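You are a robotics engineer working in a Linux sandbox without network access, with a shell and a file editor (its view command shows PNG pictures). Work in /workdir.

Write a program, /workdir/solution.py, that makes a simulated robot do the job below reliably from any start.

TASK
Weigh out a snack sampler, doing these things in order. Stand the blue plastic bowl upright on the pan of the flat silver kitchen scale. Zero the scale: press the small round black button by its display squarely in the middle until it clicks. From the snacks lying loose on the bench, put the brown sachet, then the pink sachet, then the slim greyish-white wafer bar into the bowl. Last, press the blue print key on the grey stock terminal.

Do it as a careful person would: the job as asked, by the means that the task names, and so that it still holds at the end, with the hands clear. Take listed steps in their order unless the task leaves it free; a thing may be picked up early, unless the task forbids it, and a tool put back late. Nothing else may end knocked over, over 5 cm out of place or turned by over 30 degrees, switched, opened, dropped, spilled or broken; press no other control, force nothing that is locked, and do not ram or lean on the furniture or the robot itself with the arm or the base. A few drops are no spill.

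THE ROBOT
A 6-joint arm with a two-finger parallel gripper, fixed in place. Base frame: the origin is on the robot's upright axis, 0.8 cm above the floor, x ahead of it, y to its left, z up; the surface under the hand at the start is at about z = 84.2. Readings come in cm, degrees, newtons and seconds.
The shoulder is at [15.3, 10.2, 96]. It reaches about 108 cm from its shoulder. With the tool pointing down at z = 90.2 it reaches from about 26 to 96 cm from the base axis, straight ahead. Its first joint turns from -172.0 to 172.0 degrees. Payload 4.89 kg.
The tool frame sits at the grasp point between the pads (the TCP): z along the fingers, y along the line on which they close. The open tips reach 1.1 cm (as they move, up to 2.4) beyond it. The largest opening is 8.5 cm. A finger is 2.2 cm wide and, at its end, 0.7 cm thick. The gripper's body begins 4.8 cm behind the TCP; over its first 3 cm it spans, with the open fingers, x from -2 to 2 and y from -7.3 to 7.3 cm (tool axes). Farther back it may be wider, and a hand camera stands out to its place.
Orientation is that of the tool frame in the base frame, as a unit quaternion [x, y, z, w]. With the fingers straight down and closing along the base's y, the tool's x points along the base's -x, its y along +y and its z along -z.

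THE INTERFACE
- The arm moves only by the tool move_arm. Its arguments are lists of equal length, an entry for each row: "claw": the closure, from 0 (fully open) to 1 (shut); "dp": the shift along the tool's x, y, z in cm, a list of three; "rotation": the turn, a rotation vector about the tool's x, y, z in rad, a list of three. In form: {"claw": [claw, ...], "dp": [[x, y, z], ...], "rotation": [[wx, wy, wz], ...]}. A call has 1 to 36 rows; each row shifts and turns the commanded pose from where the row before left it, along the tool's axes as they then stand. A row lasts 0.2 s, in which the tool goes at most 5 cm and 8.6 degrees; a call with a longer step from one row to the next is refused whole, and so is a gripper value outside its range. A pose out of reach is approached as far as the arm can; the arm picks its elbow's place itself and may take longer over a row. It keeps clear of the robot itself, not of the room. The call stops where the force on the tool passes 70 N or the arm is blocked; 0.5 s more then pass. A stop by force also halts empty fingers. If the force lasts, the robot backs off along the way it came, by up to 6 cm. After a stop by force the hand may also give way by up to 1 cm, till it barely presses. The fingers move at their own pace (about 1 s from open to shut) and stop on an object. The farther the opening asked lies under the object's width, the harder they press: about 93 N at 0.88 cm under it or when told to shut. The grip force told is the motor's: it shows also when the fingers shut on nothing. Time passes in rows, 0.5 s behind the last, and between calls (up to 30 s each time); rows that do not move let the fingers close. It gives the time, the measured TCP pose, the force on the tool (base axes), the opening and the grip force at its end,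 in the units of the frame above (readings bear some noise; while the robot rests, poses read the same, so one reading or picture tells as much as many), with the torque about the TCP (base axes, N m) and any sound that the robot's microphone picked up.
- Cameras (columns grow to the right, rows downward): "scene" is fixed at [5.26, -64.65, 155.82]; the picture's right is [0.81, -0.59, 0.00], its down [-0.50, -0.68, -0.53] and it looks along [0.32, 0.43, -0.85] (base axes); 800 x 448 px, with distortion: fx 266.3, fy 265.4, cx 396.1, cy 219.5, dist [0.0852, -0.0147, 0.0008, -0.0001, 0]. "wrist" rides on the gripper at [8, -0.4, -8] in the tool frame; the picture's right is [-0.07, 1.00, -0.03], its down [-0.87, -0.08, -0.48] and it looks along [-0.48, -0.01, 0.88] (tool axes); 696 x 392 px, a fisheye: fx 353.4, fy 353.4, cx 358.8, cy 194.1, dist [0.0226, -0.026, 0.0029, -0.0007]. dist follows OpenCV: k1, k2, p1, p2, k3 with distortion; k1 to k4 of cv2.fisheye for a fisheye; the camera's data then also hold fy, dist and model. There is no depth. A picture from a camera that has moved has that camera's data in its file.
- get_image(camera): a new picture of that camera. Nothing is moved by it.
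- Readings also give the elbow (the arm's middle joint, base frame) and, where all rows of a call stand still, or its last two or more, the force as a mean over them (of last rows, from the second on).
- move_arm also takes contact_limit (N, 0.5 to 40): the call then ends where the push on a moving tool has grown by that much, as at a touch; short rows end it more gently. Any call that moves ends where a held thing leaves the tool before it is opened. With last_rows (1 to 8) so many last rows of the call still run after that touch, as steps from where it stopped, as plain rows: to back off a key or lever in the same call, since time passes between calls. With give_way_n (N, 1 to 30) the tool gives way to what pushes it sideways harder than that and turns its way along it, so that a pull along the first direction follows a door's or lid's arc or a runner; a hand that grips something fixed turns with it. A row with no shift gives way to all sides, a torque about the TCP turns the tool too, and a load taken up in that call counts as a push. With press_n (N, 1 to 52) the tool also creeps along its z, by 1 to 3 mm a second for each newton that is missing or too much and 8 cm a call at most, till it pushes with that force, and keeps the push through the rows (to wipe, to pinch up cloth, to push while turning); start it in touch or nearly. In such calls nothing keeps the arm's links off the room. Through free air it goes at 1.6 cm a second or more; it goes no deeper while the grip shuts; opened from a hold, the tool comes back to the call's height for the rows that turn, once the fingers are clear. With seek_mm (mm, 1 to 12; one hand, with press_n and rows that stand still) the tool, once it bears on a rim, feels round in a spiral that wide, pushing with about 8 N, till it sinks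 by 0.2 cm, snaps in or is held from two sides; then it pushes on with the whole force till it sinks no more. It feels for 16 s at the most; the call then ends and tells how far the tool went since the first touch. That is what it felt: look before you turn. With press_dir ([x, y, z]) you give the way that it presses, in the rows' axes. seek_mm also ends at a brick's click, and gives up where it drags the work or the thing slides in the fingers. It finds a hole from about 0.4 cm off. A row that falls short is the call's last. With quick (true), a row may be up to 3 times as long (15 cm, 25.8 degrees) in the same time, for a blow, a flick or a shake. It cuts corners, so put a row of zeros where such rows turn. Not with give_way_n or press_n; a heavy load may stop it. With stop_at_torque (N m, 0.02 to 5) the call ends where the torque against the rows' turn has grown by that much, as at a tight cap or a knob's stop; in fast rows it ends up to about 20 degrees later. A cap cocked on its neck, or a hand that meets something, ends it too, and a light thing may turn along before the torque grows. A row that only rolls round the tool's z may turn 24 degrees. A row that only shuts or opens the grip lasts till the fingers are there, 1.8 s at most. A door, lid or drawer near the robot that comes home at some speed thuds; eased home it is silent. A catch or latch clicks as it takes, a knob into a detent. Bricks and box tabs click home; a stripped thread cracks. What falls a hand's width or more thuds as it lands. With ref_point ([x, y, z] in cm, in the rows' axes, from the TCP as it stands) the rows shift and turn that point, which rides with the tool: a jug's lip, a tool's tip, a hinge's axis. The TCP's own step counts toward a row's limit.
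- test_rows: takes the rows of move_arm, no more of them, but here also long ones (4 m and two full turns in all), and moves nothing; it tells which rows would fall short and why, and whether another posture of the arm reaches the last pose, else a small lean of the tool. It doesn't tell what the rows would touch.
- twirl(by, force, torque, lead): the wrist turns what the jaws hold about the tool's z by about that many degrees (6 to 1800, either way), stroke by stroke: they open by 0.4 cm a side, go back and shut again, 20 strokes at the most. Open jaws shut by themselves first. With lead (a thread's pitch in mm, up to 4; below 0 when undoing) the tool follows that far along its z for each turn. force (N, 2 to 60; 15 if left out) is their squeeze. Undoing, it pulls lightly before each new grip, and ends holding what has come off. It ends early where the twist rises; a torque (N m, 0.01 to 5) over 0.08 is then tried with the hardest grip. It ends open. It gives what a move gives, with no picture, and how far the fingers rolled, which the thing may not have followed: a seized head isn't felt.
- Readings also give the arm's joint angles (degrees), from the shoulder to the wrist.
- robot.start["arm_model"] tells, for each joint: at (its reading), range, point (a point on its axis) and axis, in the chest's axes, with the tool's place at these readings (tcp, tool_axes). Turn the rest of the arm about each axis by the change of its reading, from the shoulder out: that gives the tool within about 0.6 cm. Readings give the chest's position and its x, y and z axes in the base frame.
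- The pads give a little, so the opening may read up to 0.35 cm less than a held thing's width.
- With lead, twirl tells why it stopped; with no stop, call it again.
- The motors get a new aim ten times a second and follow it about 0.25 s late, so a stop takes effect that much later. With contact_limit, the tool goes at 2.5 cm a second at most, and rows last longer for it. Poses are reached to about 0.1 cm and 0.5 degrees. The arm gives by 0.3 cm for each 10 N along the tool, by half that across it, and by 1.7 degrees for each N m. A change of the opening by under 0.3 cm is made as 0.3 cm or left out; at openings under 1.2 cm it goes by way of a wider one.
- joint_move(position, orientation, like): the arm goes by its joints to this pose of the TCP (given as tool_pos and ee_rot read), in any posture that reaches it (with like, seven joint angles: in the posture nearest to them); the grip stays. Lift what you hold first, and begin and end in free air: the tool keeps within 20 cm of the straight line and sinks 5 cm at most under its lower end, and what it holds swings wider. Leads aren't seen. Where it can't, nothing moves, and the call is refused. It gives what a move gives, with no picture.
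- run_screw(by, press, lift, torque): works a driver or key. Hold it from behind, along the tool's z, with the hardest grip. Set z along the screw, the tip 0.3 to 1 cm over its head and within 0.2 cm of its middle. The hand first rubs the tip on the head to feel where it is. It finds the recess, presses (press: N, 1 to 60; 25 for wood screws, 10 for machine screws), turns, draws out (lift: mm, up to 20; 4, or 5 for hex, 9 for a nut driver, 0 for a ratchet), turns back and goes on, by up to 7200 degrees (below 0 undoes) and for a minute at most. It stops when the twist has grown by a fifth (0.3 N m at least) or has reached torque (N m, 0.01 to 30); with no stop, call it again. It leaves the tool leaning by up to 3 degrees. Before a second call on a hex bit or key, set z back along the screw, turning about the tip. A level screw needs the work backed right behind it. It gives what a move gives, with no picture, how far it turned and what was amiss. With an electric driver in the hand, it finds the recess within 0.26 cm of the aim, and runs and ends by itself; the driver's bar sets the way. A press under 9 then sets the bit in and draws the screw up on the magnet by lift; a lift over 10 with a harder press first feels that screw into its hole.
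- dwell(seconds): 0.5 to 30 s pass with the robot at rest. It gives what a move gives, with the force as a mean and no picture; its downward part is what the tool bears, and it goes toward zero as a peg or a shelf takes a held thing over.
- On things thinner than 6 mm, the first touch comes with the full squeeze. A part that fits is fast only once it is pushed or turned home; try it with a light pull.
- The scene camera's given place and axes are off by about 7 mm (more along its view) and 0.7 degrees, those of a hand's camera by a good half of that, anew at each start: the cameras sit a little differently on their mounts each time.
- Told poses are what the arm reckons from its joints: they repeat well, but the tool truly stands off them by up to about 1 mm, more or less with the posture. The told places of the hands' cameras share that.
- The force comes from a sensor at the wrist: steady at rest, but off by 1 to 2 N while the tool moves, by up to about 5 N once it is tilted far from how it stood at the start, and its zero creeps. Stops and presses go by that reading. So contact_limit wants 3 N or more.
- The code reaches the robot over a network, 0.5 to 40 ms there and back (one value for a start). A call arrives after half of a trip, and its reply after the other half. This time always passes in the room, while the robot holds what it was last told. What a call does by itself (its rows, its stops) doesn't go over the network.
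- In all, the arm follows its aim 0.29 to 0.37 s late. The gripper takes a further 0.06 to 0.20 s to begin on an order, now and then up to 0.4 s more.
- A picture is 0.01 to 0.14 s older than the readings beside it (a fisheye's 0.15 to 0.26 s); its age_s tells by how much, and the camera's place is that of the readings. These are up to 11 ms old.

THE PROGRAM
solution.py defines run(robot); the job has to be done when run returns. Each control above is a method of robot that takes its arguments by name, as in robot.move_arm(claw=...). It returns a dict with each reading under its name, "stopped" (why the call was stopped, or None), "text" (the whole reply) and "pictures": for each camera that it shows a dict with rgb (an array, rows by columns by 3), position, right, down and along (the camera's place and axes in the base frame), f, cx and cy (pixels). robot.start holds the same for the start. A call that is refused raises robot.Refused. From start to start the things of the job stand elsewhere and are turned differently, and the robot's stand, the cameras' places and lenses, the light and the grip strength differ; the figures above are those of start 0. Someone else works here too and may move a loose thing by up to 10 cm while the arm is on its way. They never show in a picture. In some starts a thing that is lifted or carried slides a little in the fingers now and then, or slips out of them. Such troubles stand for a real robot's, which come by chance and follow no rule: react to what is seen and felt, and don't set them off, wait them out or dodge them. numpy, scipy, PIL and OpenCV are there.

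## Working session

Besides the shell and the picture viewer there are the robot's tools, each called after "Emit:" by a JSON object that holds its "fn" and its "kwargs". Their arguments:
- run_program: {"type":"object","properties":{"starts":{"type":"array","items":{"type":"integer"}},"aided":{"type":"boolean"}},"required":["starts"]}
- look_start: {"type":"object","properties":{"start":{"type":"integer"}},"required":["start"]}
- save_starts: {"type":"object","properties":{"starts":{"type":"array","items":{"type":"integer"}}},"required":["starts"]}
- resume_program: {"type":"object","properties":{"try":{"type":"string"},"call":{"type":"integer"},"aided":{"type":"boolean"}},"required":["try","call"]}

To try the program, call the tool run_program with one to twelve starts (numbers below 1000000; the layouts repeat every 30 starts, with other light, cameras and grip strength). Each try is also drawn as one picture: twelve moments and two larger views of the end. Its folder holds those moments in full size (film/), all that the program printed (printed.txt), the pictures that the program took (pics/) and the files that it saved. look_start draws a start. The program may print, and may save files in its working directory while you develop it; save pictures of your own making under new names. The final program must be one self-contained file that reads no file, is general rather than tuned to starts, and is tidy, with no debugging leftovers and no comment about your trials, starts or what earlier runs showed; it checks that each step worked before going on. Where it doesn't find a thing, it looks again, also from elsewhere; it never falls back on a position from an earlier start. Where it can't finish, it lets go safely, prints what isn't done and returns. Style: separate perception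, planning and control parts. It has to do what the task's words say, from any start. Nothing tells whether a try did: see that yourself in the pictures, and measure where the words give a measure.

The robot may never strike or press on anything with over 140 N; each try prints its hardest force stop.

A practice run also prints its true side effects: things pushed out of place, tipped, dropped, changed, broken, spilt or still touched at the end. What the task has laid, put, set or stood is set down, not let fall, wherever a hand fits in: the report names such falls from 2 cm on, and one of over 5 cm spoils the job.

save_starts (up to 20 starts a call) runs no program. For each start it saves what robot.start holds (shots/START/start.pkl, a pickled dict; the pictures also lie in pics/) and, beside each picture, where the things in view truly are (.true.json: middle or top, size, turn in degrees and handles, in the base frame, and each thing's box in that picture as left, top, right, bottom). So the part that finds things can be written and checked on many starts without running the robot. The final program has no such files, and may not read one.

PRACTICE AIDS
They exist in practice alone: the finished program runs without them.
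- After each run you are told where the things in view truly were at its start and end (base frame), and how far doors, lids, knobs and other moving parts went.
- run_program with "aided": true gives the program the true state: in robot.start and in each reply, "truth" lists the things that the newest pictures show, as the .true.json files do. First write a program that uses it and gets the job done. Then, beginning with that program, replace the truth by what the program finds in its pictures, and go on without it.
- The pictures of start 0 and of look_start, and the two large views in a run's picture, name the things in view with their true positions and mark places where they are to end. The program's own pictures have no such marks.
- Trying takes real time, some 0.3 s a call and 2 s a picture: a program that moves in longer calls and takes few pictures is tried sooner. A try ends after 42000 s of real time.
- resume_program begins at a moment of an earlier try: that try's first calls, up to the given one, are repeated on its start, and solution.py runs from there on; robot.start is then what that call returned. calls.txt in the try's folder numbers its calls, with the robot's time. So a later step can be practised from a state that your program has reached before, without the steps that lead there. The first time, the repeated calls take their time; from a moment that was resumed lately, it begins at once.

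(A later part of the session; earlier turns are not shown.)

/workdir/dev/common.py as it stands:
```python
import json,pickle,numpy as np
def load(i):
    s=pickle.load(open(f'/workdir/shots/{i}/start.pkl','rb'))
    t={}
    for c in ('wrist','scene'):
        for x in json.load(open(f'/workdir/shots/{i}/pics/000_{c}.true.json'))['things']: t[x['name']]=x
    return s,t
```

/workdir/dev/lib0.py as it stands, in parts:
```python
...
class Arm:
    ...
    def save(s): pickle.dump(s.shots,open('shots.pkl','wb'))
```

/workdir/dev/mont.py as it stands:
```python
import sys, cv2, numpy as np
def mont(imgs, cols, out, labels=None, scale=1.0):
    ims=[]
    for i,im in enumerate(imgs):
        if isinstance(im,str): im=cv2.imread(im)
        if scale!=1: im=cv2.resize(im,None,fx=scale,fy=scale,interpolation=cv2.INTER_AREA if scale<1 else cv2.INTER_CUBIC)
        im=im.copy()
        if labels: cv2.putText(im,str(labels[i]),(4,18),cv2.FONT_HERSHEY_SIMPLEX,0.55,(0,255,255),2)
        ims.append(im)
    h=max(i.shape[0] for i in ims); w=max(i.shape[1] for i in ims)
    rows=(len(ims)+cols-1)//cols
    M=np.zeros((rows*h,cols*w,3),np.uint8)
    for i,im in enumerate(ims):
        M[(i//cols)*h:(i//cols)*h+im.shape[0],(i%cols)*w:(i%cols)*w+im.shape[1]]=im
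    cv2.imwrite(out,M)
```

View /workdir/view/a.png

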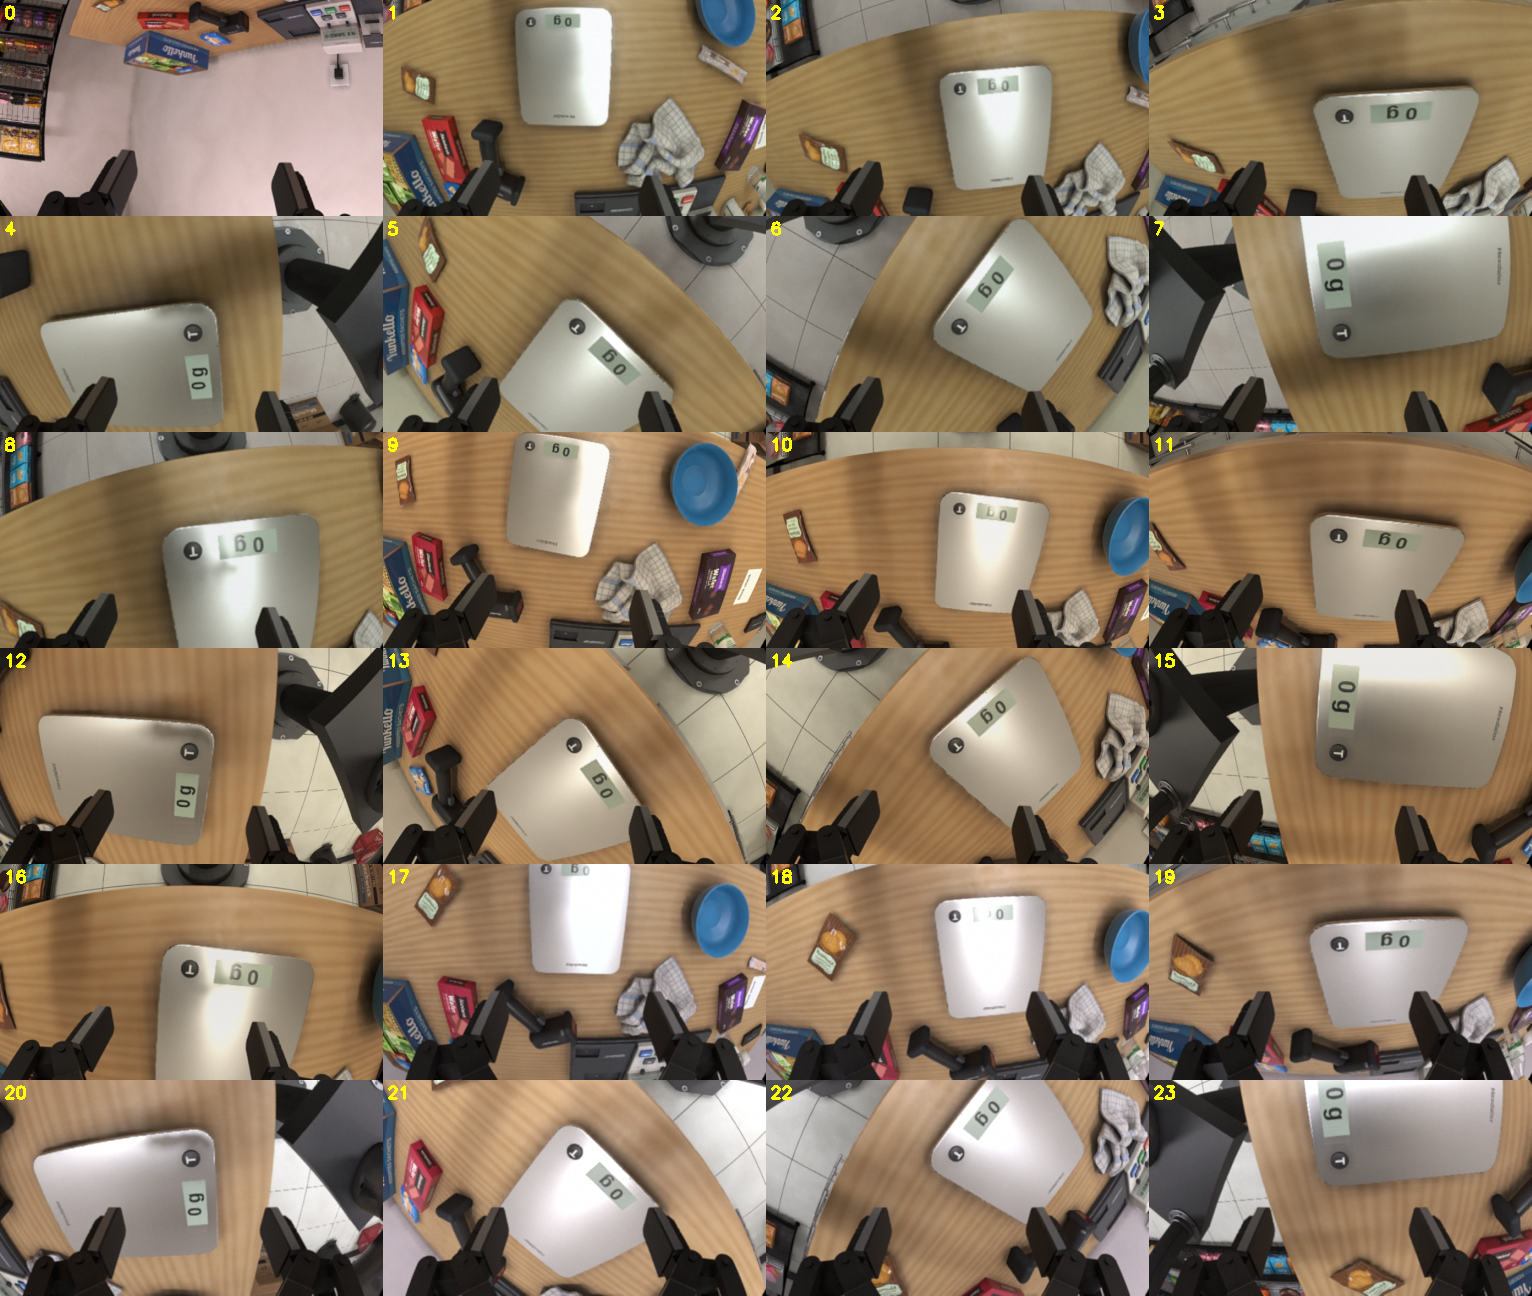

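```bash
cd /workdir; mkdir -p src; cat > src/a_head.py <<'E'
"""Weigh out a snack sampler: bowl on the scale, tare, three snacks into the bowl, print.

The file has four parts: perception (pictures to places), planning (places to tool
poses), control (tool poses to calls of the robot) and the job, which runs the steps
and checks each of them. Lengths are in cm, angles in degrees, forces in newtons.
"""
from dataclasses import dataclass, replace

import cv2
import numpy as np
from scipy.ndimage import gaussian_filter1d
from scipy.optimize import least_squares
from scipy.spatial.transform import Rotation

UP = np.array([0.0, 0.0, 1.0])
FULL_OPENING = 8.5


def wrap(angle, period=360.0):
    return (angle + period / 2) % period - period / 2


def heading(angle):
    """The level unit vector at this angle from the base's x."""
    return np.array([np.cos(np.radians(angle)), np.sin(np.radians(angle)), 0.0])


def bearing(vector):
    return float(np.degrees(np.arctan2(vector[1], vector[0])))


def level_distance(a, b=(0.0, 0.0)):
    return float(np.hypot(a[0] - b[0], a[1] - b[1]))


def at_height(point, z):
    return np.array([point[0], point[1], z], float)


def turn_about(axis, angle):
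    return Rotation.from_rotvec(np.radians(angle) * np.asarray(axis, float)).as_matrix()


def tip_reach(opening):
    """How far the fingertips stand beyond the TCP: they swing forward as they shut."""
    return float(np.sqrt(5.715 ** 2 - (opening / 2 - 0.49) ** 2) - 3.27)


@dataclass(frozen=True)
class Pose:
    """A pose of the tool: the TCP, and the tool's axes as columns."""
    point: np.ndarray
    axes: np.ndarray

    def moved(self, shift):
        return Pose(self.point + shift, self.axes)

    def backed(self, distance):
        """The pose drawn back along the fingers."""
        return self.moved(-distance * self.axes[:, 2])

    def to_base(self, local):
        return self.point + np.asarray(local, float) @ self.axes.T

    def to_tool(self, point):
        return (np.asarray(point, float) - self.point) @ self.axes


E
cat > src/b_view.py <<'E'
# ======================================================================================
# Perception
# ======================================================================================

class Mount:
    """How far a camera truly sits from where it is told to be, in its own axes."""

    def __init__(self, shift=(0.0, 0.0, 0.0), turn=(0.0, 0.0, 0.0)):
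        self.shift, self.turn = np.array(shift), np.array(turn)


class View:
    """A picture with its camera's geometry; from the wrist, also the tool's pose."""

    def __init__(self, picture, mount, tool=None, opening=FULL_OPENING):
        self.mount, self.tool = mount, tool
        self.told_origin = np.array(picture["position"], float)
        self.told_axes = np.array([picture[k] for k in ("right", "down", "along")], float)
        self.focal = np.array([picture["f"], picture.get("fy", picture["f"])])
        self.middle = np.array([picture["cx"], picture["cy"]])
        self.fisheye = picture.get("model") == "fisheye"
        self.dist = np.append(np.asarray(picture.get("dist", ()), float), np.zeros(5))[:5]
        self.free = self._free_pixels(picture["rgb"].shape[:2], opening)
        self.tone = self._tones(picture["rgb"])

    def frame(self, mount=None):
        """The camera's true place, and its axes as rows."""
        mount = mount or self.mount
        return (self.told_origin + mount.shift @ self.told_axes,
                Rotation.from_rotvec(mount.turn).as_matrix() @ self.told_axes)

    def pixels(self, points, mount=None):
        """Where points show; far outside the picture for those that the lens can't see."""
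        origin, axes = self.frame(mount)
        local = (np.asarray(points, float) - origin) @ axes.T
        depth = np.maximum(local[..., 2], 1e-3)
        x, y = local[..., 0] / depth, local[..., 1] / depth
        radius = np.maximum(np.hypot(x, y), 1e-9)
        if self.fisheye:
            angle = np.arctan(radius)
            gain = angle * np.polyval([*self.dist[3::-1], 1.0], angle ** 2) / radius
            u, v = x * gain, y * gain
        else:
            k1, k2, p1, p2, k3 = self.dist
            gain = np.polyval([k3, k2, k1, 1.0], np.minimum(radius, 1.8) ** 2)
            u = x * gain + 2 * p1 * x * y + p2 * (radius ** 2 + 2 * x * x)
            v = y * gain + 2 * p2 * x * y + p1 * (radius ** 2 + 2 * y * y)
        found = np.stack([u, v], -1) * self.focal + self.middle
        return np.where(radius[..., None] < 8.0, found, -1e4)

    def slide_to(self, point, z):
        """The point at height z on the line of sight through this one."""
        origin = self.frame()[0]
        return origin + (point - origin) * (z - origin[2]) / (point[2] - origin[2])

    def sample(self, points):
        """The tones at a two-dimensional array of points, and which of them are in sight."""
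        where = self.pixels(points).astype(np.float32)
        seen = cv2.remap(self.free, where, None, cv2.INTER_NEAREST) > 0
        tones = cv2.remap(self.tone, where, None, cv2.INTER_LINEAR,
                          borderMode=cv2.BORDER_REPLICATE)
        return tones * seen[..., None], seen

    def _free_pixels(self, shape, opening):
        """The pixels that neither the fingers nor the rim of the lens hide."""
        if self.tool is None:
            return np.ones(shape, np.uint8)
        free = np.zeros(shape, np.uint8)
        cv2.circle(free, tuple(int(v) for v in self.middle), int(0.95 * self.focal[0]), 1, -1)
        gap, tip = opening / 2, tip_reach(opening)
        for side in (-1, 1):
            pad = ((-1.5, 1.5), (gap - 0.4, gap + 1.7), (tip - 4.0, tip + 0.4))
            links = ((-2.3, 2.3), (gap - 2.0, gap + 4.2), (tip - 7.0, tip - 3.2))
            for xs, ys, zs in (pad, links):
                corners = [(x, side * y, z) for x in xs for y in ys for z in zs]
                outline = self.pixels(self.tool.to_base(corners)).astype(np.int32)
                cv2.fillConvexPoly(free, cv2.convexHull(outline), 0)
        return free

    def _tones(self, rgb):
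        """Log brightness, red over green and green over blue, against the bench's wood.

        Measured so, a thing's colour hardly depends on the light or on the camera."""
        red, green, blue = np.moveaxis(np.log(np.asarray(rgb, np.float32) + 10.0), -1, 0)
        tones = np.stack([(red + green + blue) / 3, red - green, green - blue], -1)
        warm = tones[(self.free > 0) & (tones[..., 0] > 3.9) & (tones[..., 1] > 0.05)
                     & (tones[..., 1] < 0.6) & (tones[..., 2] > 0.18)]
        if len(warm) < 1000:
            return tones - np.float32([np.median(tones[..., 0]), 0.27, 0.35])
        wood = np.median(warm, 0)
        for _ in range(3):
            apart = np.linalg.norm(warm[:, 1:] - wood[1:], axis=1)
            wood = np.median(warm[apart <= np.median(apart)], 0)
        return tones - wood


class Chart:
    """A view redrawn on a level plane, with columns along `angle` and rows across it."""

    def __init__(self, view, centre, half_size, cell, angle=0.0):
        self.centre, self.cell, self.angle = np.asarray(centre, float), cell, angle
        self.half = np.round(np.broadcast_to(half_size, 2) / cell).astype(int)
        self.along, self.across = np.meshgrid(*(np.arange(-n, n + 1) * cell for n in self.half))
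        self.tone, self.seen = view.sample(self.point(self.along, self.across))

    def point(self, along, across):
        return (self.centre + np.multiply.outer(along, heading(self.angle))
                + np.multiply.outer(across, heading(self.angle + 90)))

    def cell_point(self, column, row):
        return self.point((column - self.half[0]) * self.cell, (row - self.half[1]) * self.cell)


E
cat >> dev/common.py <<'E'
import glob,sys,types,cv2
from scipy.spatial.transform import Rotation
from mont import mont
np.set_printoptions(precision=2,suppress=True,linewidth=200)
def source(): return ''.join(open(f).read() for f in sorted(glob.glob('/workdir/src/*.py')))
S=types.ModuleType('S'); sys.modules['S']=S; exec(compile(source(),'/workdir/view/_all.py','exec'),S.__dict__); open('/workdir/view/_all.py','w').write(source())
def mkview(s,mount=None):
    if s['cam']=='scene': return S.View(s['pic'],S.Mount())
    return S.View(s['pic'],mount or S.Mount(),S.Pose(s['p'],s['R']),s['w'])
def runs(pat='007_*'):
    for d in sorted(glob.glob('/workdir/runs/'+pat)):
        try: yield d.split('start')[-1],pickle.load(open(d+'/shots.pkl','rb'))
        except FileNotFoundError: pass
def starts():
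    for d in sorted(glob.glob('/workdir/shots/*'),key=lambda d:int(d.split('/')[-1])):
        i=int(d.split('/')[-1]); s,t=load(i)
        yield i,[dict(tag='start',cam=c,pic=s['pictures'][c],p=np.array(s['tool_pos']),R=Rotation.from_quat(s['ee_rot']).as_matrix(),w=8.5,truth=t) for c in ('scene','wrist')]
def tone2bgr(t):
    t=t+np.float32([4.85,0.27,0.35]); g=t[...,0]-(t[...,1]-t[...,2])/3
    return np.clip(np.exp(np.stack([g-t[...,2],g,g+t[...,1]],-1))-10,0,255).astype(np.uint8)
def true_pose(T,n):
    z0=T['kitchen scale pan']['top'][2]-1.8
    if n=='scale':
        t=T['kitchen scale pan']; a=t['yaw']+90; return np.array(t['top'])-1.81*S.heading(a),a
    if n=='key': return np.array(T['print key']['centre'])+[0,0,.35],T['kitchen scale pan']['yaw']+180
    if n=='bowl': return np.array(T['plastic bowl']['centre'])+[0,0,3.05],0
    t=T[dict(brown='cocoa biscuit sachet',pink='sugar cracker sachet',bar='coconut wafer bar')[n]]
    if 'yaw' in t: return np.array(t['centre']),t['yaw']+90
    c=np.array(t['corners']); e=[c[1]-c[0]+c[2]-c[3],c[2]-c[1]+c[3]-c[0]]
    return np.array(t['centre']),S.bearing(max(e,key=np.linalg.norm))
E
python3 - <<'E'
import sys; sys.path.insert(0,'dev')
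from common import *
rows=[]
R=list(runs())
for n,tag,half in (('brown','close cocoa',(8,5)),('pink','close sugar',(8,5)),('bar','close cocon',(8,5)),('key','close print',(8,5))):
    ims=[];st=[]
    for i,sh in R:
        s=[s for s in sh if s['tag'].startswith(tag)][0]; c,a=true_pose(s['truth'],n)
        ch=S.Chart(mkview(s),c,half,0.08,a); ims.append(tone2bgr(ch.tone)); st.append(ch.tone)
    rows+=[tone2bgr(np.median(st,0))]+ims[:7]
    np.save(f'view/mean_{n}.npy',np.array(st))
mont(rows,8,'view/a.png')
def col(n,x0,x1,y0,y1):
    st=np.load(f'view/mean_{n}.npy'); f=lambda v,h:int((v+h)/0.08)
    m=st[:,f(y0,5):f(y1,5),f(x0,8):f(x1,8)].mean((1,2)); return m.mean(0),m.std(0)
for n in ('brown','pink','bar'):
    print(n)
    for x in (-6.5,-5.5,-3,0,3,5.5): print(x,*[ '%s±%s'%col(n,x-.4,x+.4,y-.3,y+.3) for y in ((-3,0,3) if n!='bar' else (-.7,.7))])
print(col('key',-1.2,1.2,-.8,.8),col('key',4,6,-.8,.8),col('key',-1.5,0,-5,-3))
E
```

```text
brown
-6.5 [-0.1  -0.   -0.04]±[0.15 0.04 0.07] [-0.08  0.   -0.03]±[0.12 0.02 0.04] [-0.05 -0.   -0.03]±[0.16 0.03 0.05]
-5.5 [-0.54  0.1  -0.04]±[0.12 0.04 0.05] [-0.55  0.12 -0.01]±[0.12 0.04 0.08] [-0.46  0.08 -0.06]±[0.2  0.04 0.06]
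-3 [-0.49  0.05 -0.06]±[0.18 0.05 0.06] [ 0.25 -0.27 -0.17]±[0.17 0.02 0.05] [-0.44  0.05 -0.05]±[0.2  0.07 0.06]
0 [-0.49  0.09 -0.03]±[0.16 0.04 0.06] [-0.31  0.09  0.17]±[0.19 0.11 0.18] [-0.48  0.09 -0.04]±[0.16 0.04 0.04]
3 [-0.45  0.09 -0.05]±[0.12 0.05 0.07] [-0.05  0.1   0.26]±[0.13 0.03 0.08] [-0.48  0.1  -0.03]±[0.17 0.04 0.06]
5.5 [-0.4   0.1  -0.05]±[0.13 0.05 0.07] [-0.47  0.13 -0.01]±[0.14 0.04 0.07] [-0.31  0.06 -0.07]±[0.22 0.06 0.08]
pink
-6.5 [-0.04 -0.   -0.06]±[0.1  0.02 0.06] [-0.07  0.01 -0.07]±[0.12 0.01 0.07] [-0.04  0.01 -0.04]±[0.08 0.01 0.05]
-5.5 [ 0.2   0.01 -0.25]±[0.11 0.04 0.06] [ 0.15  0.04 -0.26]±[0.07 0.02 0.04] [ 0.05  0.1  -0.32]±[0.05 0.05 0.09]
-3 [ 0.09  0.04 -0.27]±[0.08 0.02 0.04] [-0.02  0.05 -0.29]±[0.12 0.03 0.04] [ 0.02  0.08 -0.35]±[0.09 0.05 0.05]
0 [ 0.09  0.06 -0.19]±[0.15 0.04 0.12] [-0.23  0.21 -0.17]±[0.17 0.08 0.29] [ 0.04  0.07 -0.34]±[0.13 0.04 0.05]
3 [-0.08  0.12 -0.22]±[0.25 0.08 0.2 ] [-0.09  0.15  0.19]±[0.12 0.04 0.1 ] [ 0.04  0.08 -0.35]±[0.11 0.05 0.06]
5.5 [ 0.26  0.01 -0.26]±[0.12 0.03 0.06] [ 0.24  0.02 -0.26]±[0.07 0.02 0.05] [ 0.06  0.07 -0.33]±[0.1  0.04 0.08]
bar
-6.5 [ 0.19 -0.11 -0.26]±[0.09 0.04 0.09] [ 0.24 -0.11 -0.28]±[0.1  0.03 0.05]
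-5.5 [ 0.23 -0.12 -0.29]±[0.1  0.03 0.04] [ 0.04 -0.05 -0.26]±[0.21 0.07 0.06]
-3 [ 0.2  -0.13 -0.26]±[0.1  0.02 0.04] [ 0.07 -0.06 -0.22]±[0.1  0.03 0.03]
0 [ 0.17 -0.11 -0.28]±[0.11 0.03 0.03] [-0.1  -0.01 -0.22]±[0.18 0.05 0.03]
3 [ 0.15 -0.06 -0.12]±[0.08 0.04 0.1 ] [ 0.17 -0.06 -0.15]±[0.09 0.06 0.13]
5.5 [ 0.27 -0.11 -0.28]±[0.05 0.02 0.03] [ 0.25 -0.11 -0.29]±[0.1  0.02 0.04]
(array([-0.15, -0.43, -0.61], dtype=float32), array([0.04, 0.05, 0.05], dtype=float32)) (array([-0.04, -0.63,  0.04], dtype=float32), array([0.04, 0.07, 0.06], dtype=float32)) (array([ 0.23, -0.18, -0.24], dtype=float32), array([0.07, 0.02, 0.03], dtype=float32))
```

View /workdir/view/a.png

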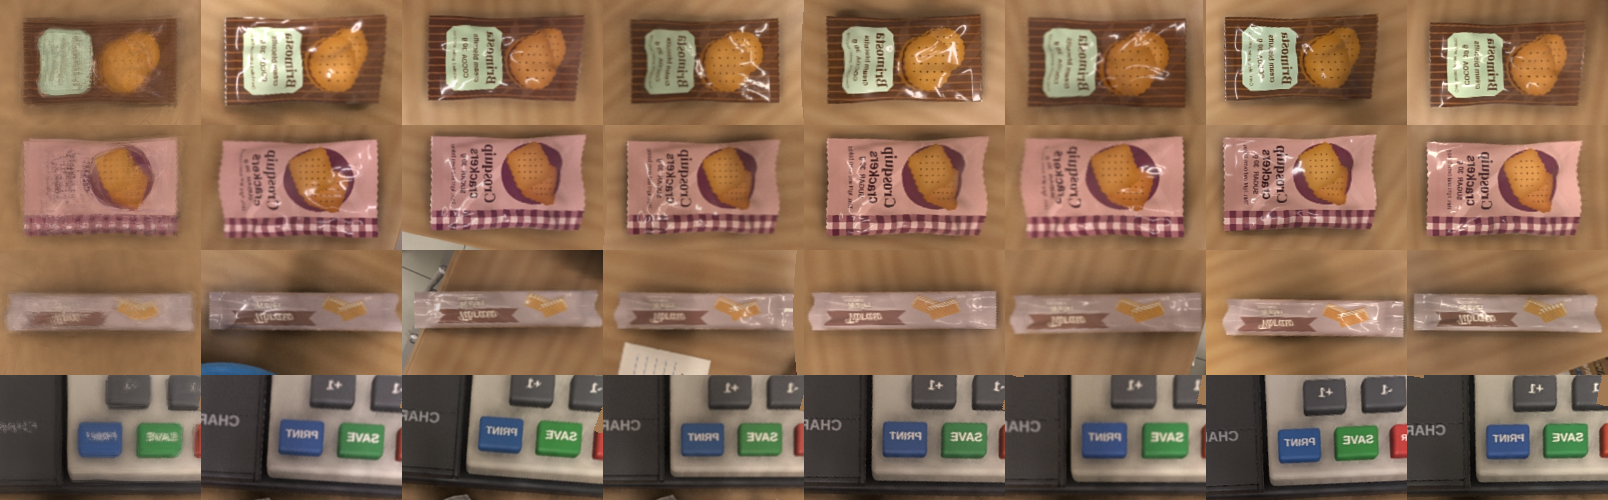

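```bash
cd /workdir; cat > src/c_match.py <<'E'
@dataclass(frozen=True)
class Patch:
    """A box or an ellipse of one tone on a thing's top, along and across the thing."""
    middle: tuple
    size: tuple
    tone: tuple
    rounded: bool = False

    def cover(self, along, across, blur, margin=0.0):
        """1 inside the patch and 0 outside, with an edge as wide as `blur`."""
        x, y = along - self.middle[0], across - self.middle[1]
        a, b = self.size[0] / 2 + margin, self.size[1] / 2 + margin
        if self.rounded:
            outside = (np.hypot(x / a, y / b) - 1) * min(a, b)
        else:
            outside = np.maximum(np.abs(x) - a, np.abs(y) - b)
        return np.clip(0.5 - outside / blur, 0, 1).astype(np.float32)


@dataclass(frozen=True)
class Design:
    """How a thing looks from above: its body, then the patches printed on it."""
    name: str
    height: float               # of its outline, over what it lies on
    patches: tuple
    margin: float = 1.5         # how much of the bare bench round it belongs to its look
    shading: float = 0.5        # how much brightness counts beside colour

    @property
    def size(self):
        return self.patches[0].size

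    def features(self, tones):
        """Tones with the extremes damped, so that a gaudy neighbour can't outweigh it."""
        damped = np.tanh(tones / np.float32([0.6, 0.45, 0.45]))
        return damped * np.float32([self.shading, 1, 1])

    def paint(self, along, across, blur):
        """The features to be expected at these places on the thing, and their weights."""
        tones = np.zeros(along.shape + (3,), np.float32)
        for patch in self.patches:
            cover = patch.cover(along, across, blur)[..., None]
            tones += cover * (np.float32(patch.tone) - tones)
        return self.features(tones), self.patches[0].cover(along, across, blur, self.margin)


@dataclass(frozen=True)
class Sighting:
    """Where a design fits a view, and how well: 1 is a perfect likeness."""
    point: np.ndarray
    angle: float
    score: float
    zoom: float = 1.0

    def spot(self, along, across=0.0):
        return self.point + self.zoom * (along * heading(self.angle)
                                         + across * heading(self.angle + 90))


BISCUIT = (-0.07, 0.12, 0.23)
BROWN_SACHET = Design("brown sachet", 1.0, (
    Patch((0, 0), (12.3, 6.8), (-0.5, 0.09, -0.04)),
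    Patch((-2.75, 0), (4.4, 5.0), (0.25, -0.27, -0.17)),
    Patch((2.4, 0), (4.8, 4.8), BISCUIT, True)), shading=0.8)
PINK_SACHET = Design("pink sachet", 1.0, (
    Patch((0, 0), (12.3, 7.6), (0.17, 0.03, -0.26)),
    Patch((0, 3.0), (12.3, 1.6), (-0.03, 0.09, -0.34)),
    Patch((1.8, -0.8), (5.2, 5.2), (-0.45, 0.28, -0.45), True),
    Patch((1.9, -0.9), (4.2, 4.4), BISCUIT, True)))
WAFER_BAR = Design("wafer bar", 1.1, (
    Patch((0, 0), (14.8, 2.8), (0.22, -0.12, -0.28)),
    Patch((-2.2, 0.65), (6.8, 1.1), (-0.05, -0.02, -0.22)),
    Patch((2.9, -0.3), (3.2, 1.6), (0.12, -0.02, 0.02), True)))
PRINT_KEY = Design("print key", 4.65, (
    Patch((4.8, 0), (15.0, 4.8), (0.2, -0.18, -0.24)),
    Patch((0, 0), (3.6, 2.6), (-0.2, -0.45, -0.63)),
    Patch((4.8, 0), (3.6, 2.6), (-0.1, -0.65, 0.06)),
    Patch((9.6, 0), (3.6, 2.6), (-0.2, 0.6, -0.25))), margin=0.0)
BOWL = Design("blue bowl", 6.1, (
    Patch((0, 0), (14.8, 14.8), (-0.3, -1.0, -0.8), True),), shading=0.1)
DISPLAY = Patch((-8.6, 0), (2.8, 6.0), (0.2, -0.29, -0.18))
BUTTON = Patch((-8.6, -5.5), (2.0, 2.0), (-0.5, -0.24, -0.33), True)
SCALE = Design("kitchen scale", 1.8, (
    Patch((0, 0), (22.0, 17.0), (0.25, -0.19, -0.25)), DISPLAY, BUTTON), shading=0.15)


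def scan(view, design, centre, radius, cell=0.5, angles=range(0, 360, 10)):
    """The place within `radius` of `centre` that is most like the design."""
    body = design.patches[0]
    extent = np.hypot(*(np.abs(body.middle) + np.divide(body.size, 2) + design.margin)) + cell
    border = int(np.ceil(extent / cell))
    chart = Chart(view, centre, radius + border * cell, cell)
    image = design.features(chart.tone)
    light, energy = np.ascontiguousarray(image[..., 0]), (image ** 2).sum(-1)
    inner = np.s_[border:-border, border:-border]
    allowed = np.hypot(chart.along[inner], chart.across[inner]) <= radius
    x, y = np.meshgrid(*[np.arange(-border, border + 1) * cell] * 2)
    best = Sighting(chart.centre, 0.0, 0.0)
    for angle in angles:
        cos, sin = heading(angle)[:2]
        model, weight = design.paint(x * cos + y * sin, y * cos - x * sin, 1.5 * cell)
        model[..., 0] -= np.average(model[..., 0], weights=weight)
        shared = cv2.matchTemplate(image, model * weight[..., None], cv2.TM_CCORR)
        own = (cv2.matchTemplate(energy, weight, cv2.TM_CCORR)
               - cv2.matchTemplate(light, weight, cv2.TM_CCORR) ** 2 / weight.sum())
        score = allowed * 2 * shared / (own + (model ** 2 * weight[..., None]).sum())
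        row, column = np.unravel_index(np.argmax(score), score.shape)
        if score[row, column] > best.score:
            best = Sighting(chart.cell_point(column + border, row + border), float(angle),
                            float(score[row, column]))
    return best


def refine(view, design, rough, cell=0.12):
    """The sighting with its place, angle and size fitted closely."""
    body = design.patches[0]
    half_size = np.abs(body.middle) + np.divide(body.size, 2) + design.margin
    chart = Chart(view, rough.point, half_size, cell, rough.angle)
    used = chart.seen & (body.cover(chart.along, chart.across, cell, design.margin) > 0.5)
    if used.sum() < 100:
        return rough
    image = design.features(cv2.GaussianBlur(chart.tone, (0, 0), 1.0))[used]
    along, across = chart.along[used], chart.across[used]

    def misfit(values):
        shift_along, shift_across, turn, growth = values
        x, y = along - shift_along, across - shift_across
        cos, sin = np.cos(turn) / (1 + growth), np.sin(turn) / (1 + growth)
        model = design.paint(x * cos + y * sin, y * cos - x * sin, 4 * cell)[0]
        error = image - model
        return (error - error.mean(0)).ravel()

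    fit = least_squares(lambda v: misfit(v - 1), np.ones(4), diff_step=2e-3, loss="soft_l1",
                        f_scale=0.15, x_scale=(1, 1, 0.15, 0.15), max_nfev=25,
                        bounds=(1 - np.array([1.5, 1.5, 0.25, 0.2]), 1 + np.array([1.5, 1.5, 0.25, 0.3]))).x - 1
    return Sighting(chart.point(*fit[:2]), rough.angle + np.degrees(fit[2]), rough.score, 1 + fit[3])


E
cat > dev/t_match.py <<'E'
from common import *
import time,collections
D=dict(brown=S.BROWN_SACHET,pink=S.PINK_SACHET,bar=S.WAFER_BAR,key=S.PRINT_KEY,bowl=S.BOWL,scale=S.SCALE)
res=collections.defaultdict(list); t0=time.time()
for i,sh in starts():
    s=sh[0]; v=mkview(s); z0=s['truth']['kitchen scale pan']['top'][2]-1.8
    for n,d in D.items():
        c,a=true_pose(s['truth'],n)
        g=S.scan(v,d,[0,0,z0+d.height],105,cell=0.7,angles=range(0,360,15))
        ok=S.level_distance(g.point,c)<3
        if ok: res[n].append(g.score)
        else:
            t=S.scan(v,d,S.at_height(c,z0+d.height),3,cell=0.7,angles=range(0,360,15))
            print(i,n,'false',g.point,round(g.score,2),'true',round(t.score,2))
for n in res: print(n,np.sort(res[n]))
print(time.time()-t0)
E
cd dev; python3 t_match.py
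```

```text
1 bar false [ 30.8 -54.6  85.4] 0.68 true 0.43
2 brown false [  8.4 -60.2  86.5] 0.62 true 0.33
2 pink false [83.3 14.  86.5] 0.78 true 0.78
2 bar false [81.2 -9.8 86.6] 0.68 true 0.64
2 key false [ 74.2  -55.3   90.15] 0.9 true 0.82
2 bowl false [ 53.9 -21.   91.6] 0.93 true 0.91
2 scale false [ 35.  -42.7  87.3] 0.95 true 0.88
6 key false [-77.   -25.2   90.05] 0.8 true 0.69
7 key false [ 74.2  -51.8   88.65] 0.91 true 0.91
8 brown false [  2.1 -48.3  85. ] 0.74 true 0.48
8 key false [ 69.3  -50.4   88.65] 0.9 true 0.87
8 scale false [ 32.2 -37.8  85.8] 0.97 true 0.95
9 brown false [ 11.2 -60.9  85.9] 0.59 true 0.58
9 key false [ 74.2  -46.2   89.55] 0.9 true 0.82
9 scale false [ 72.1 -60.9  86.7] 0.91 true 0.83
10 brown false [  8.4 -63.7  86.9] 0.54 true 0.5
10 pink false [81.9 14.  86.9] 0.78 true 0.69
10 bar false [ 21.  -52.5  87. ] 0.65 true 0.6
10 bowl false [ 52.5 -19.6  92. ] 0.94 true 0.94
11 brown false [  6.3 -40.6  86.1] 0.45 true 0.39
19 bar false [93.8 28.7 86.7] 0.72 true 0.71
24 key false [ 67.9  -50.4   90.45] 0.91 true 0.91
25 key false [ 77.7  -36.4   90.45] 0.92 true 0.88
30 brown false [ 15.4 -63.   85.2] 0.64 true 0.36
30 bar false [ 44.8 -42.7  85.3] 0.7 true 0.43
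30 key false [ 74.9  -39.2   88.85] 0.9 true 0.77
30 bowl false [47.6 -4.2 90.3] 0.96 true 0.96
30 scale false [ 37.8 -35.7  86. ] 0.94 true 0.9
31 pink false [82.6 27.3 85.3] 0.81 true 0.81
31 bar false [ 42.7 -51.1  85.4] 0.63 true 0.48
32 pink false [85.4 19.6 86.5] 0.8 true 0.74
32 bar false [82.6 -4.2 86.6] 0.77 true 0.79
36 pink false [ 80.5 -20.3  86.4] 0.58 true 0.28
36 scale false [ 74.9 -60.9  87.2] 0.95 true 0.95
37 brown false [ 92.4 -12.6  85. ] 0.42 true 0.4
37 pink false [ 86.8 -39.9  85. ] 0.64 true 0.39
37 bar false [  5.6 -31.5  85.1] 0.69 true 0.17
37 scale false [  18.2 -102.9   85.8] 0.8 true 0.28
38 bar false [78.4 23.1 85.1] 0.68 true 0.52
39 pink false [89.6 15.4 85.9] 0.82 true 0.66
brown [0.51 0.51 0.59 0.61 0.61 0.61 0.62 0.62 0.64 0.64 0.64 0.64 0.65 0.65 0.66 0.67 0.67 0.69 0.69 0.7  0.7  0.71 0.71 0.71 0.71 0.72 0.73 0.73 0.74 0.75 0.75 0.76 0.77]
pink [0.64 0.65 0.74 0.75 0.76 0.77 0.77 0.77 0.78 0.78 0.79 0.79 0.79 0.79 0.79 0.8  0.8  0.8  0.81 0.81 0.81 0.81 0.82 0.82 0.82 0.82 0.82 0.82 0.83 0.83 0.84 0.85 0.86]
bar [0.68 0.71 0.72 0.74 0.75 0.75 0.75 0.79 0.79 0.79 0.79 0.79 0.8  0.8  0.8  0.8  0.81 0.81 0.81 0.82 0.82 0.82 0.82 0.82 0.83 0.83 0.84 0.85 0.85 0.86 0.87]
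key [0.78 0.81 0.83 0.87 0.87 0.87 0.88 0.88 0.88 0.88 0.88 0.89 0.89 0.89 0.89 0.9  0.9  0.9  0.9  0.9  0.9  0.91 0.91 0.91 0.91 0.91 0.92 0.92 0.92 0.92 0.92 0.94]
bowl [0.93 0.94 0.94 0.94 0.95 0.95 0.95 0.95 0.95 0.95 0.95 0.96 0.96 0.96 0.96 0.96 0.96 0.97 0.97 0.97 0.97 0.97 0.97 0.97 0.97 0.97 0.97 0.97 0.97 0.98 0.98 0.98 0.98 0.98 0.98 0.98 0.99]
scale [0.91 0.92 0.92 0.92 0.93 0.93 0.94 0.94 0.94 0.94 0.94 0.95 0.95 0.96 0.96 0.96 0.96 0.96 0.96 0.96 0.96 0.96 0.96 0.97 0.97 0.97 0.97 0.97 0.97 0.98 0.98 0.98 0.98 0.98]
105.61507225036621
```

```bash
cd /workdir; python3 - <<'E'
import re
p='src/c_match.py'; s=open(p).read()
a=s.index('def scan('); b=s.index('def refine(')
s=s[:a]+'''def scan(view, design, centre, radius, cell=0.5, angles=range(0, 360, 10), shun=()):
    """The place within `radius` of `centre`, and away from `shun`, most like the design.

    The score is the agreement of the pattern times the agreement of the mean colour."""
    body = design.patches[0]
    extent = np.hypot(*(np.abs(body.middle) + np.divide(body.size, 2) + design.margin)) + cell
    border = int(np.ceil(extent / cell))
    chart = Chart(view, centre, radius + border * cell, cell)
    layers = cv2.split(design.features(chart.tone))
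    energy = sum(layer ** 2 for layer in layers)
    places = chart.point(chart.along, chart.across)[border:-border, border:-border]
    allowed = np.linalg.norm(places - centre, axis=-1) <= radius
    for point in shun:
        allowed &= np.linalg.norm(places[..., :2] - point[:2], axis=-1) > 8.0
    x, y = np.meshgrid(*[np.arange(-border, border + 1) * cell] * 2)
    best = Sighting(chart.centre, 0.0, 0.0)
    for angle in ([0] if body.rounded else angles):
        cos, sin = heading(angle)[:2]
        model, weight = design.paint(x * cos + y * sin, y * cos - x * sin, 1.5 * cell)
        weight /= weight.sum()
        spread, shared, offset = cv2.matchTemplate(energy, weight, cv2.TM_CCORR), 0.0, 0.0
        for layer, expected in zip(layers, cv2.split(model)):
            level = float((expected * weight).sum())
            mean = cv2.matchTemplate(layer, weight, cv2.TM_CCORR)
            shared += cv2.matchTemplate(layer, (expected - level) * weight, cv2.TM_CCORR)
            spread += ((expected - level) ** 2 * weight).sum() - mean ** 2
            offset += (mean - level) ** 2 * (0.3 if layer is layers[0] else 1.0)
        score = allowed * 2 * shared / spread / (1 + offset / 0.2)
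        cell_index = np.unravel_index(np.argmax(score), score.shape)
        if score[cell_index] > best.score:
            best = Sighting(places[cell_index], float(angle), float(score[cell_index]))
    return best


'''+s[b:]
open(p,'w').write(s)
E
cat > dev/t_match2.py <<'E'
from common import *
import time,collections
D=dict(brown=(S.BROWN_SACHET,'cocoa'),pink=(S.PINK_SACHET,'sugar'),bar=(S.WAFER_BAR,'cocon'),key=(S.PRINT_KEY,'print'),bowl=(S.BOWL,'plastic'),scale=(S.SCALE,'kitchen'))
res=collections.defaultdict(list); t0=time.time(); bad=[]
for i,sh in runs():
    for s in sh[1:14]:
        v=mkview(s); z0=s['truth']['kitchen scale pan']['top'][2]-1.8
        for n,(d,tag) in D.items():
            c,a=true_pose(s['truth'],n)
            if tag in s['tag']:
                g=S.scan(v,d,S.at_height(c,z0+d.height),4); res[n+' '+s['tag'][:4]].append(g.score)
            if 'close' in s['tag']: continue
            g=S.scan(v,d,S.at_height(s['p'],z0+d.height),45,cell=0.7,angles=range(0,360,15),shun=[c]); res[n+' false'].append(g.score); bad.append((g.score,n,v,g))
for n in sorted(res): print(n,np.sort(res[n])[-12:])
print(time.time()-t0)
ims=[];L=[]
for n in D:
    for sc,_,v,g in sorted([b for b in bad if b[1]==n],key=lambda b:-b[0])[:6]:
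        ims.append(tone2bgr(S.Chart(v,g.point,(15,10),0.15,g.angle).tone)); L.append(f'{n} {sc:.2f}')
mont(ims,6,'../view/a.png',L)
E
cd dev; python3 t_match2.py
```

```text
bar clos [0.49 0.59 0.63 0.64 0.65 0.66 0.66 0.67 0.68 0.7  0.7  0.78]
bar false [0.5  0.51 0.51 0.52 0.54 0.55 0.56 0.57 0.57 0.57 0.59 0.63]
bar high [0.49 0.49 0.62 0.64 0.64 0.66 0.68 0.68 0.72 0.73 0.75 0.77]
bowl clos [0.75 0.87 0.88 0.9  0.92 0.92 0.92 0.92 0.93 0.94 0.96 0.97]
bowl false [0.27 0.27 0.28 0.28 0.28 0.29 0.3  0.3  0.3  0.33 0.37 0.41]
bowl high [0.84 0.87 0.92 0.92 0.93 0.93 0.93 0.95 0.95 0.95 0.96 0.97]
brown clos [0.6  0.62 0.64 0.66 0.67 0.73 0.73 0.74 0.74 0.75 0.76 0.78]
brown false [0.47 0.48 0.49 0.49 0.49 0.49 0.5  0.51 0.51 0.51 0.51 0.52]
brown high [0.59 0.66 0.71 0.73 0.73 0.74 0.75 0.75 0.78 0.78 0.78 0.79]
key clos [0.71 0.73 0.75 0.76 0.76 0.76 0.79 0.79 0.79 0.8  0.81 0.81]
key false [0.51 0.51 0.52 0.52 0.52 0.53 0.54 0.54 0.55 0.56 0.56 0.57]
key high [0.73 0.75 0.78 0.79 0.8  0.8  0.81 0.81 0.81 0.82 0.85 0.86]
pink clos [0.63 0.66 0.68 0.69 0.7  0.7  0.7  0.72 0.73 0.74 0.74 0.76]
pink false [0.34 0.34 0.35 0.35 0.35 0.35 0.36 0.37 0.37 0.37 0.37 0.39]
pink high [0.71 0.71 0.72 0.73 0.74 0.75 0.76 0.76 0.77 0.77 0.78 0.82]
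scale false [0.58 0.58 0.58 0.58 0.59 0.59 0.6  0.61 0.61 0.62 0.68 0.72]
scale high [0.69 0.74 0.77 0.81 0.81 0.81 0.83 0.84 0.84 0.84 0.86 0.86]
39.019662380218506
```

View /workdir/view/a.png

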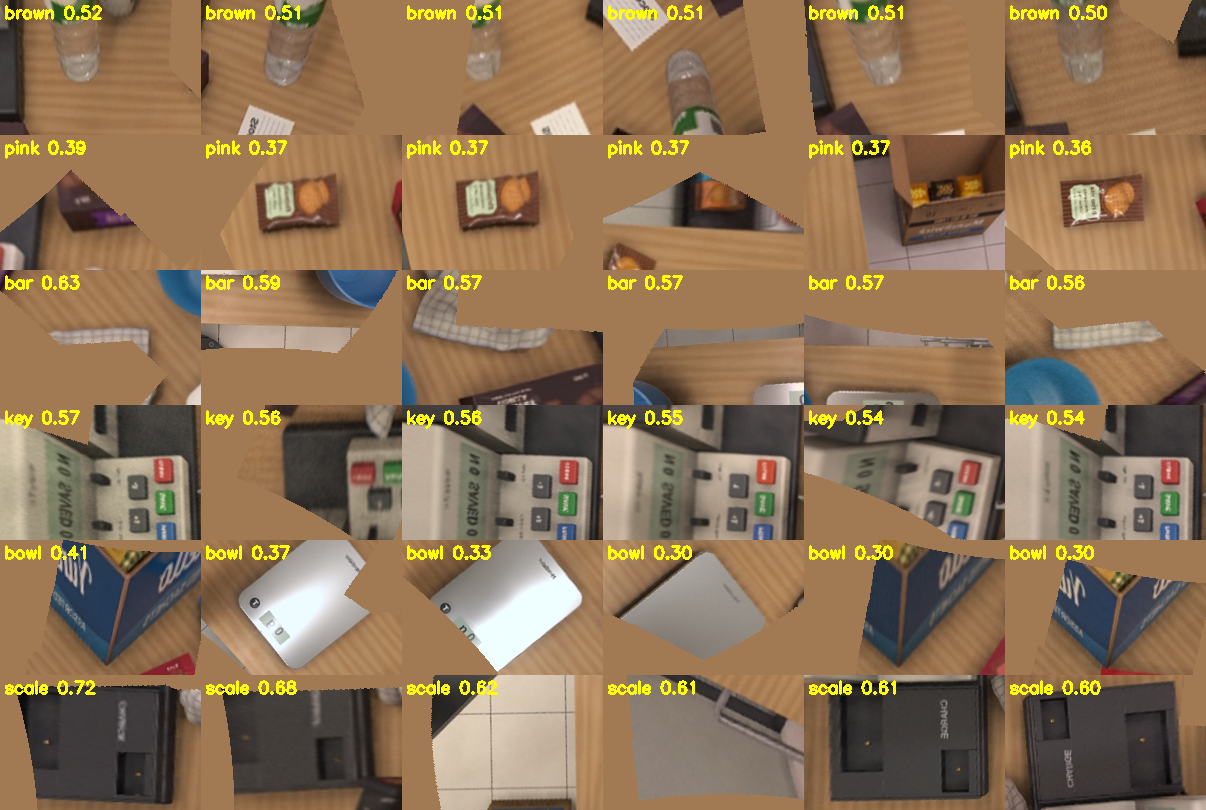

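```bash
cd /workdir; python3 - <<'E'
import re
p='src/c_match.py'; s=open(p).read()
a=s.index('def scan('); b=s.index('def refine(')
s=s[:a]+'''def pattern_scores(chart, design, border, angles):
    """For each inner cell of the chart, the design's best agreement and its angle."""
    layers = cv2.split(design.features(chart.tone))
    energy, seen = sum(layer ** 2 for layer in layers), chart.seen.astype(np.float32)
    x, y = np.meshgrid(*[np.arange(-border, border + 1) * chart.cell] * 2)
    scores = []
    for angle in angles:
        cos, sin = heading(angle)[:2]
        model, weight = design.paint(x * cos + y * sin, y * cos - x * sin, 1.5 * chart.cell)
        weight /= weight.sum()
        spread, shared = cv2.matchTemplate(energy, weight, cv2.TM_CCORR), 0.0
        for layer, expected in zip(layers, cv2.split(model)):
            expected = expected - (expected * weight).sum()
            shared += cv2.matchTemplate(layer, expected * weight, cv2.TM_CCORR)
            spread += (expected ** 2 * weight).sum()
            spread -= cv2.matchTemplate(layer, weight, cv2.TM_CCORR) ** 2
        scores.append(2 * shared / spread * cv2.matchTemplate(seen, weight, cv2.TM_CCORR) ** 2)
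    return np.max(scores, 0), np.asarray(angles, float)[np.argmax(scores, 0)]


def colour_agreement(view, design, point, angle):
    """From 0 to 1: whether each patch, and the bench round them, has its own colour."""
    chart = Chart(view, point, design.half_size, 0.25, angle)
    left = chart.seen & (design.body.cover(chart.along, chart.across, 0.1, design.margin) > 0.5)
    regions = []
    for patch in reversed(design.patches):
        regions.append((left & (patch.cover(chart.along, chart.across, 0.1) > 0.5), patch.tone))
        left = left & ~regions[-1][0]
    if design.margin:
        regions.append((left, (0.0, 0.0, 0.0)))
    if min(region.sum() for region, _ in regions) < 5:
        return 0.0
    expected = np.array([tone for _, tone in regions])
    error = np.array([np.median(chart.tone[region], 0) for region, _ in regions]) - expected
    error -= error.mean(0) * (0.7, 0.5, 0.5)
    leeway = 0.13 + 0.3 * np.linalg.norm(expected[:, 1:], axis=1, keepdims=True)
    error = np.hstack([error[:, :1] * design.shading / 0.3, error[:, 1:] / leeway])
    return float(np.exp(-0.5 * (error ** 2).sum(1).mean()))


def scan(view, design, centre, radius, cell=0.5, angles=range(0, 360, 10)):
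    """The places within `radius` of `centre` that are most like the design, best first."""
    border = int(np.ceil(np.hypot(*design.half_size) / cell)) + 1
    chart = Chart(view, centre, radius + border * cell, cell)
    scores, turns = pattern_scores(chart, design, border, [0] if design.body.rounded else angles)
    places = chart.point(chart.along, chart.across)[border:-border, border:-border]
    scores[np.linalg.norm(places - centre, axis=-1) > radius] = -1.0
    found = []
    while not found or (len(found) < 6 and scores.max() > 0.2):
        best = np.unravel_index(np.argmax(scores), scores.shape)
        likeness = scores[best] * colour_agreement(view, design, places[best], turns[best])
        found.append(Sighting(places[best], float(turns[best]), float(likeness)))
        scores[np.linalg.norm(places - places[best], axis=-1) < 5.0] = -1.0
    return sorted(found, key=lambda sighting: -sighting.score)


'''+s[b:]
s=s.replace('''    @property
    def size(self):
        return self.patches[0].size
''','''    @property
    def body(self):
        return self.patches[0]

    @property
    def half_size(self):
        """How far its look reaches from its reference point, along and across."""
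        return np.abs(self.body.middle) + np.divide(self.body.size, 2) + self.margin
''').replace("self.patches[0].cover","self.body.cover").replace('''    body = design.patches[0]
    half_size = np.abs(body.middle) + np.divide(body.size, 2) + design.margin
    chart = Chart(view, rough.point, half_size, cell, rough.angle)
    used = chart.seen & (body.cover(''','''    chart = Chart(view, rough.point, design.half_size, cell, rough.angle)
    used = chart.seen & (design.body.cover(''').replace('''        damped = np.tanh(tones / np.float32([0.6, 0.45, 0.45]))
        return damped * np.float32([self.shading, 1, 1])''','''        palette = np.float32([(0, 0, 0)] + [patch.tone for patch in self.patches])
        slack = np.float32([0.25, 0.06, 0.06])
        kept = np.clip(tones, palette.min(0) - slack, palette.max(0) + slack)
        return kept * np.float32([self.shading, 1, 1])''').replace("extremes damped","extremes cut off")
open(p,'w').write(s)
p='dev/t_match2.py'; s=open(p).read()
s=s.replace(",4); res",",4)[0]; res").replace("g=S.scan(v,d,S.at_height(s['p'],z0+d.height),45,cell=0.7,angles=range(0,360,15),shun=[c]);","g=[g for g in S.scan(v,d,S.at_height(s['p'],z0+d.height),45,cell=0.7,angles=range(0,360,15)) if S.level_distance(g.point,c)>10]\n            if not g: continue\n            g=g[0];")
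open(p,'w').write(s)
E
cd dev; python3 t_match2.py
```

```text
bar clos [0.5  0.52 0.57 0.58 0.6  0.61 0.61 0.62 0.66 0.66 0.71 0.75]
bar false [0.34 0.35 0.35 0.35 0.36 0.36 0.36 0.37 0.37 0.37 0.38 0.38]
bar high [0.53 0.6  0.62 0.63 0.63 0.63 0.64 0.66 0.69 0.7  0.71 0.73]
bowl clos [0.61 0.71 0.71 0.71 0.77 0.78 0.8  0.82 0.82 0.83 0.85 0.86]
bowl false [0.08 0.09 0.09 0.13 0.13 0.13 0.13 0.14 0.15 0.15 0.18 0.21]
bowl high [0.56 0.73 0.74 0.74 0.74 0.76 0.77 0.79 0.79 0.81 0.82 0.86]
brown clos [0.59 0.6  0.6  0.6  0.6  0.64 0.66 0.69 0.69 0.7  0.72 0.75]
brown false [0.32 0.32 0.32 0.32 0.32 0.32 0.33 0.33 0.33 0.33 0.33 0.34]
brown high [0.64 0.66 0.67 0.67 0.69 0.71 0.71 0.72 0.73 0.74 0.76 0.76]
key clos [0.59 0.63 0.64 0.65 0.69 0.71 0.71 0.72 0.76 0.76 0.76 0.77]
key false [0.34 0.34 0.35 0.36 0.37 0.37 0.37 0.39 0.39 0.41 0.41 0.41]
key high [0.7  0.72 0.76 0.76 0.78 0.78 0.81 0.81 0.81 0.82 0.82 0.82]
pink clos [0.56 0.59 0.61 0.62 0.62 0.63 0.63 0.63 0.67 0.67 0.67 0.71]
pink false [0.24 0.24 0.25 0.26 0.26 0.27 0.27 0.28 0.28 0.28 0.29 0.3 ]
pink high [0.63 0.64 0.65 0.68 0.68 0.69 0.69 0.69 0.7  0.7  0.7  0.74]
scale false [0.49 0.5  0.5  0.51 0.51 0.51 0.51 0.52 0.52 0.52 0.53 0.54]
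scale high [0.57 0.59 0.62 0.68 0.71 0.76 0.78 0.79 0.79 0.8  0.8  0.81]
42.75750494003296
```

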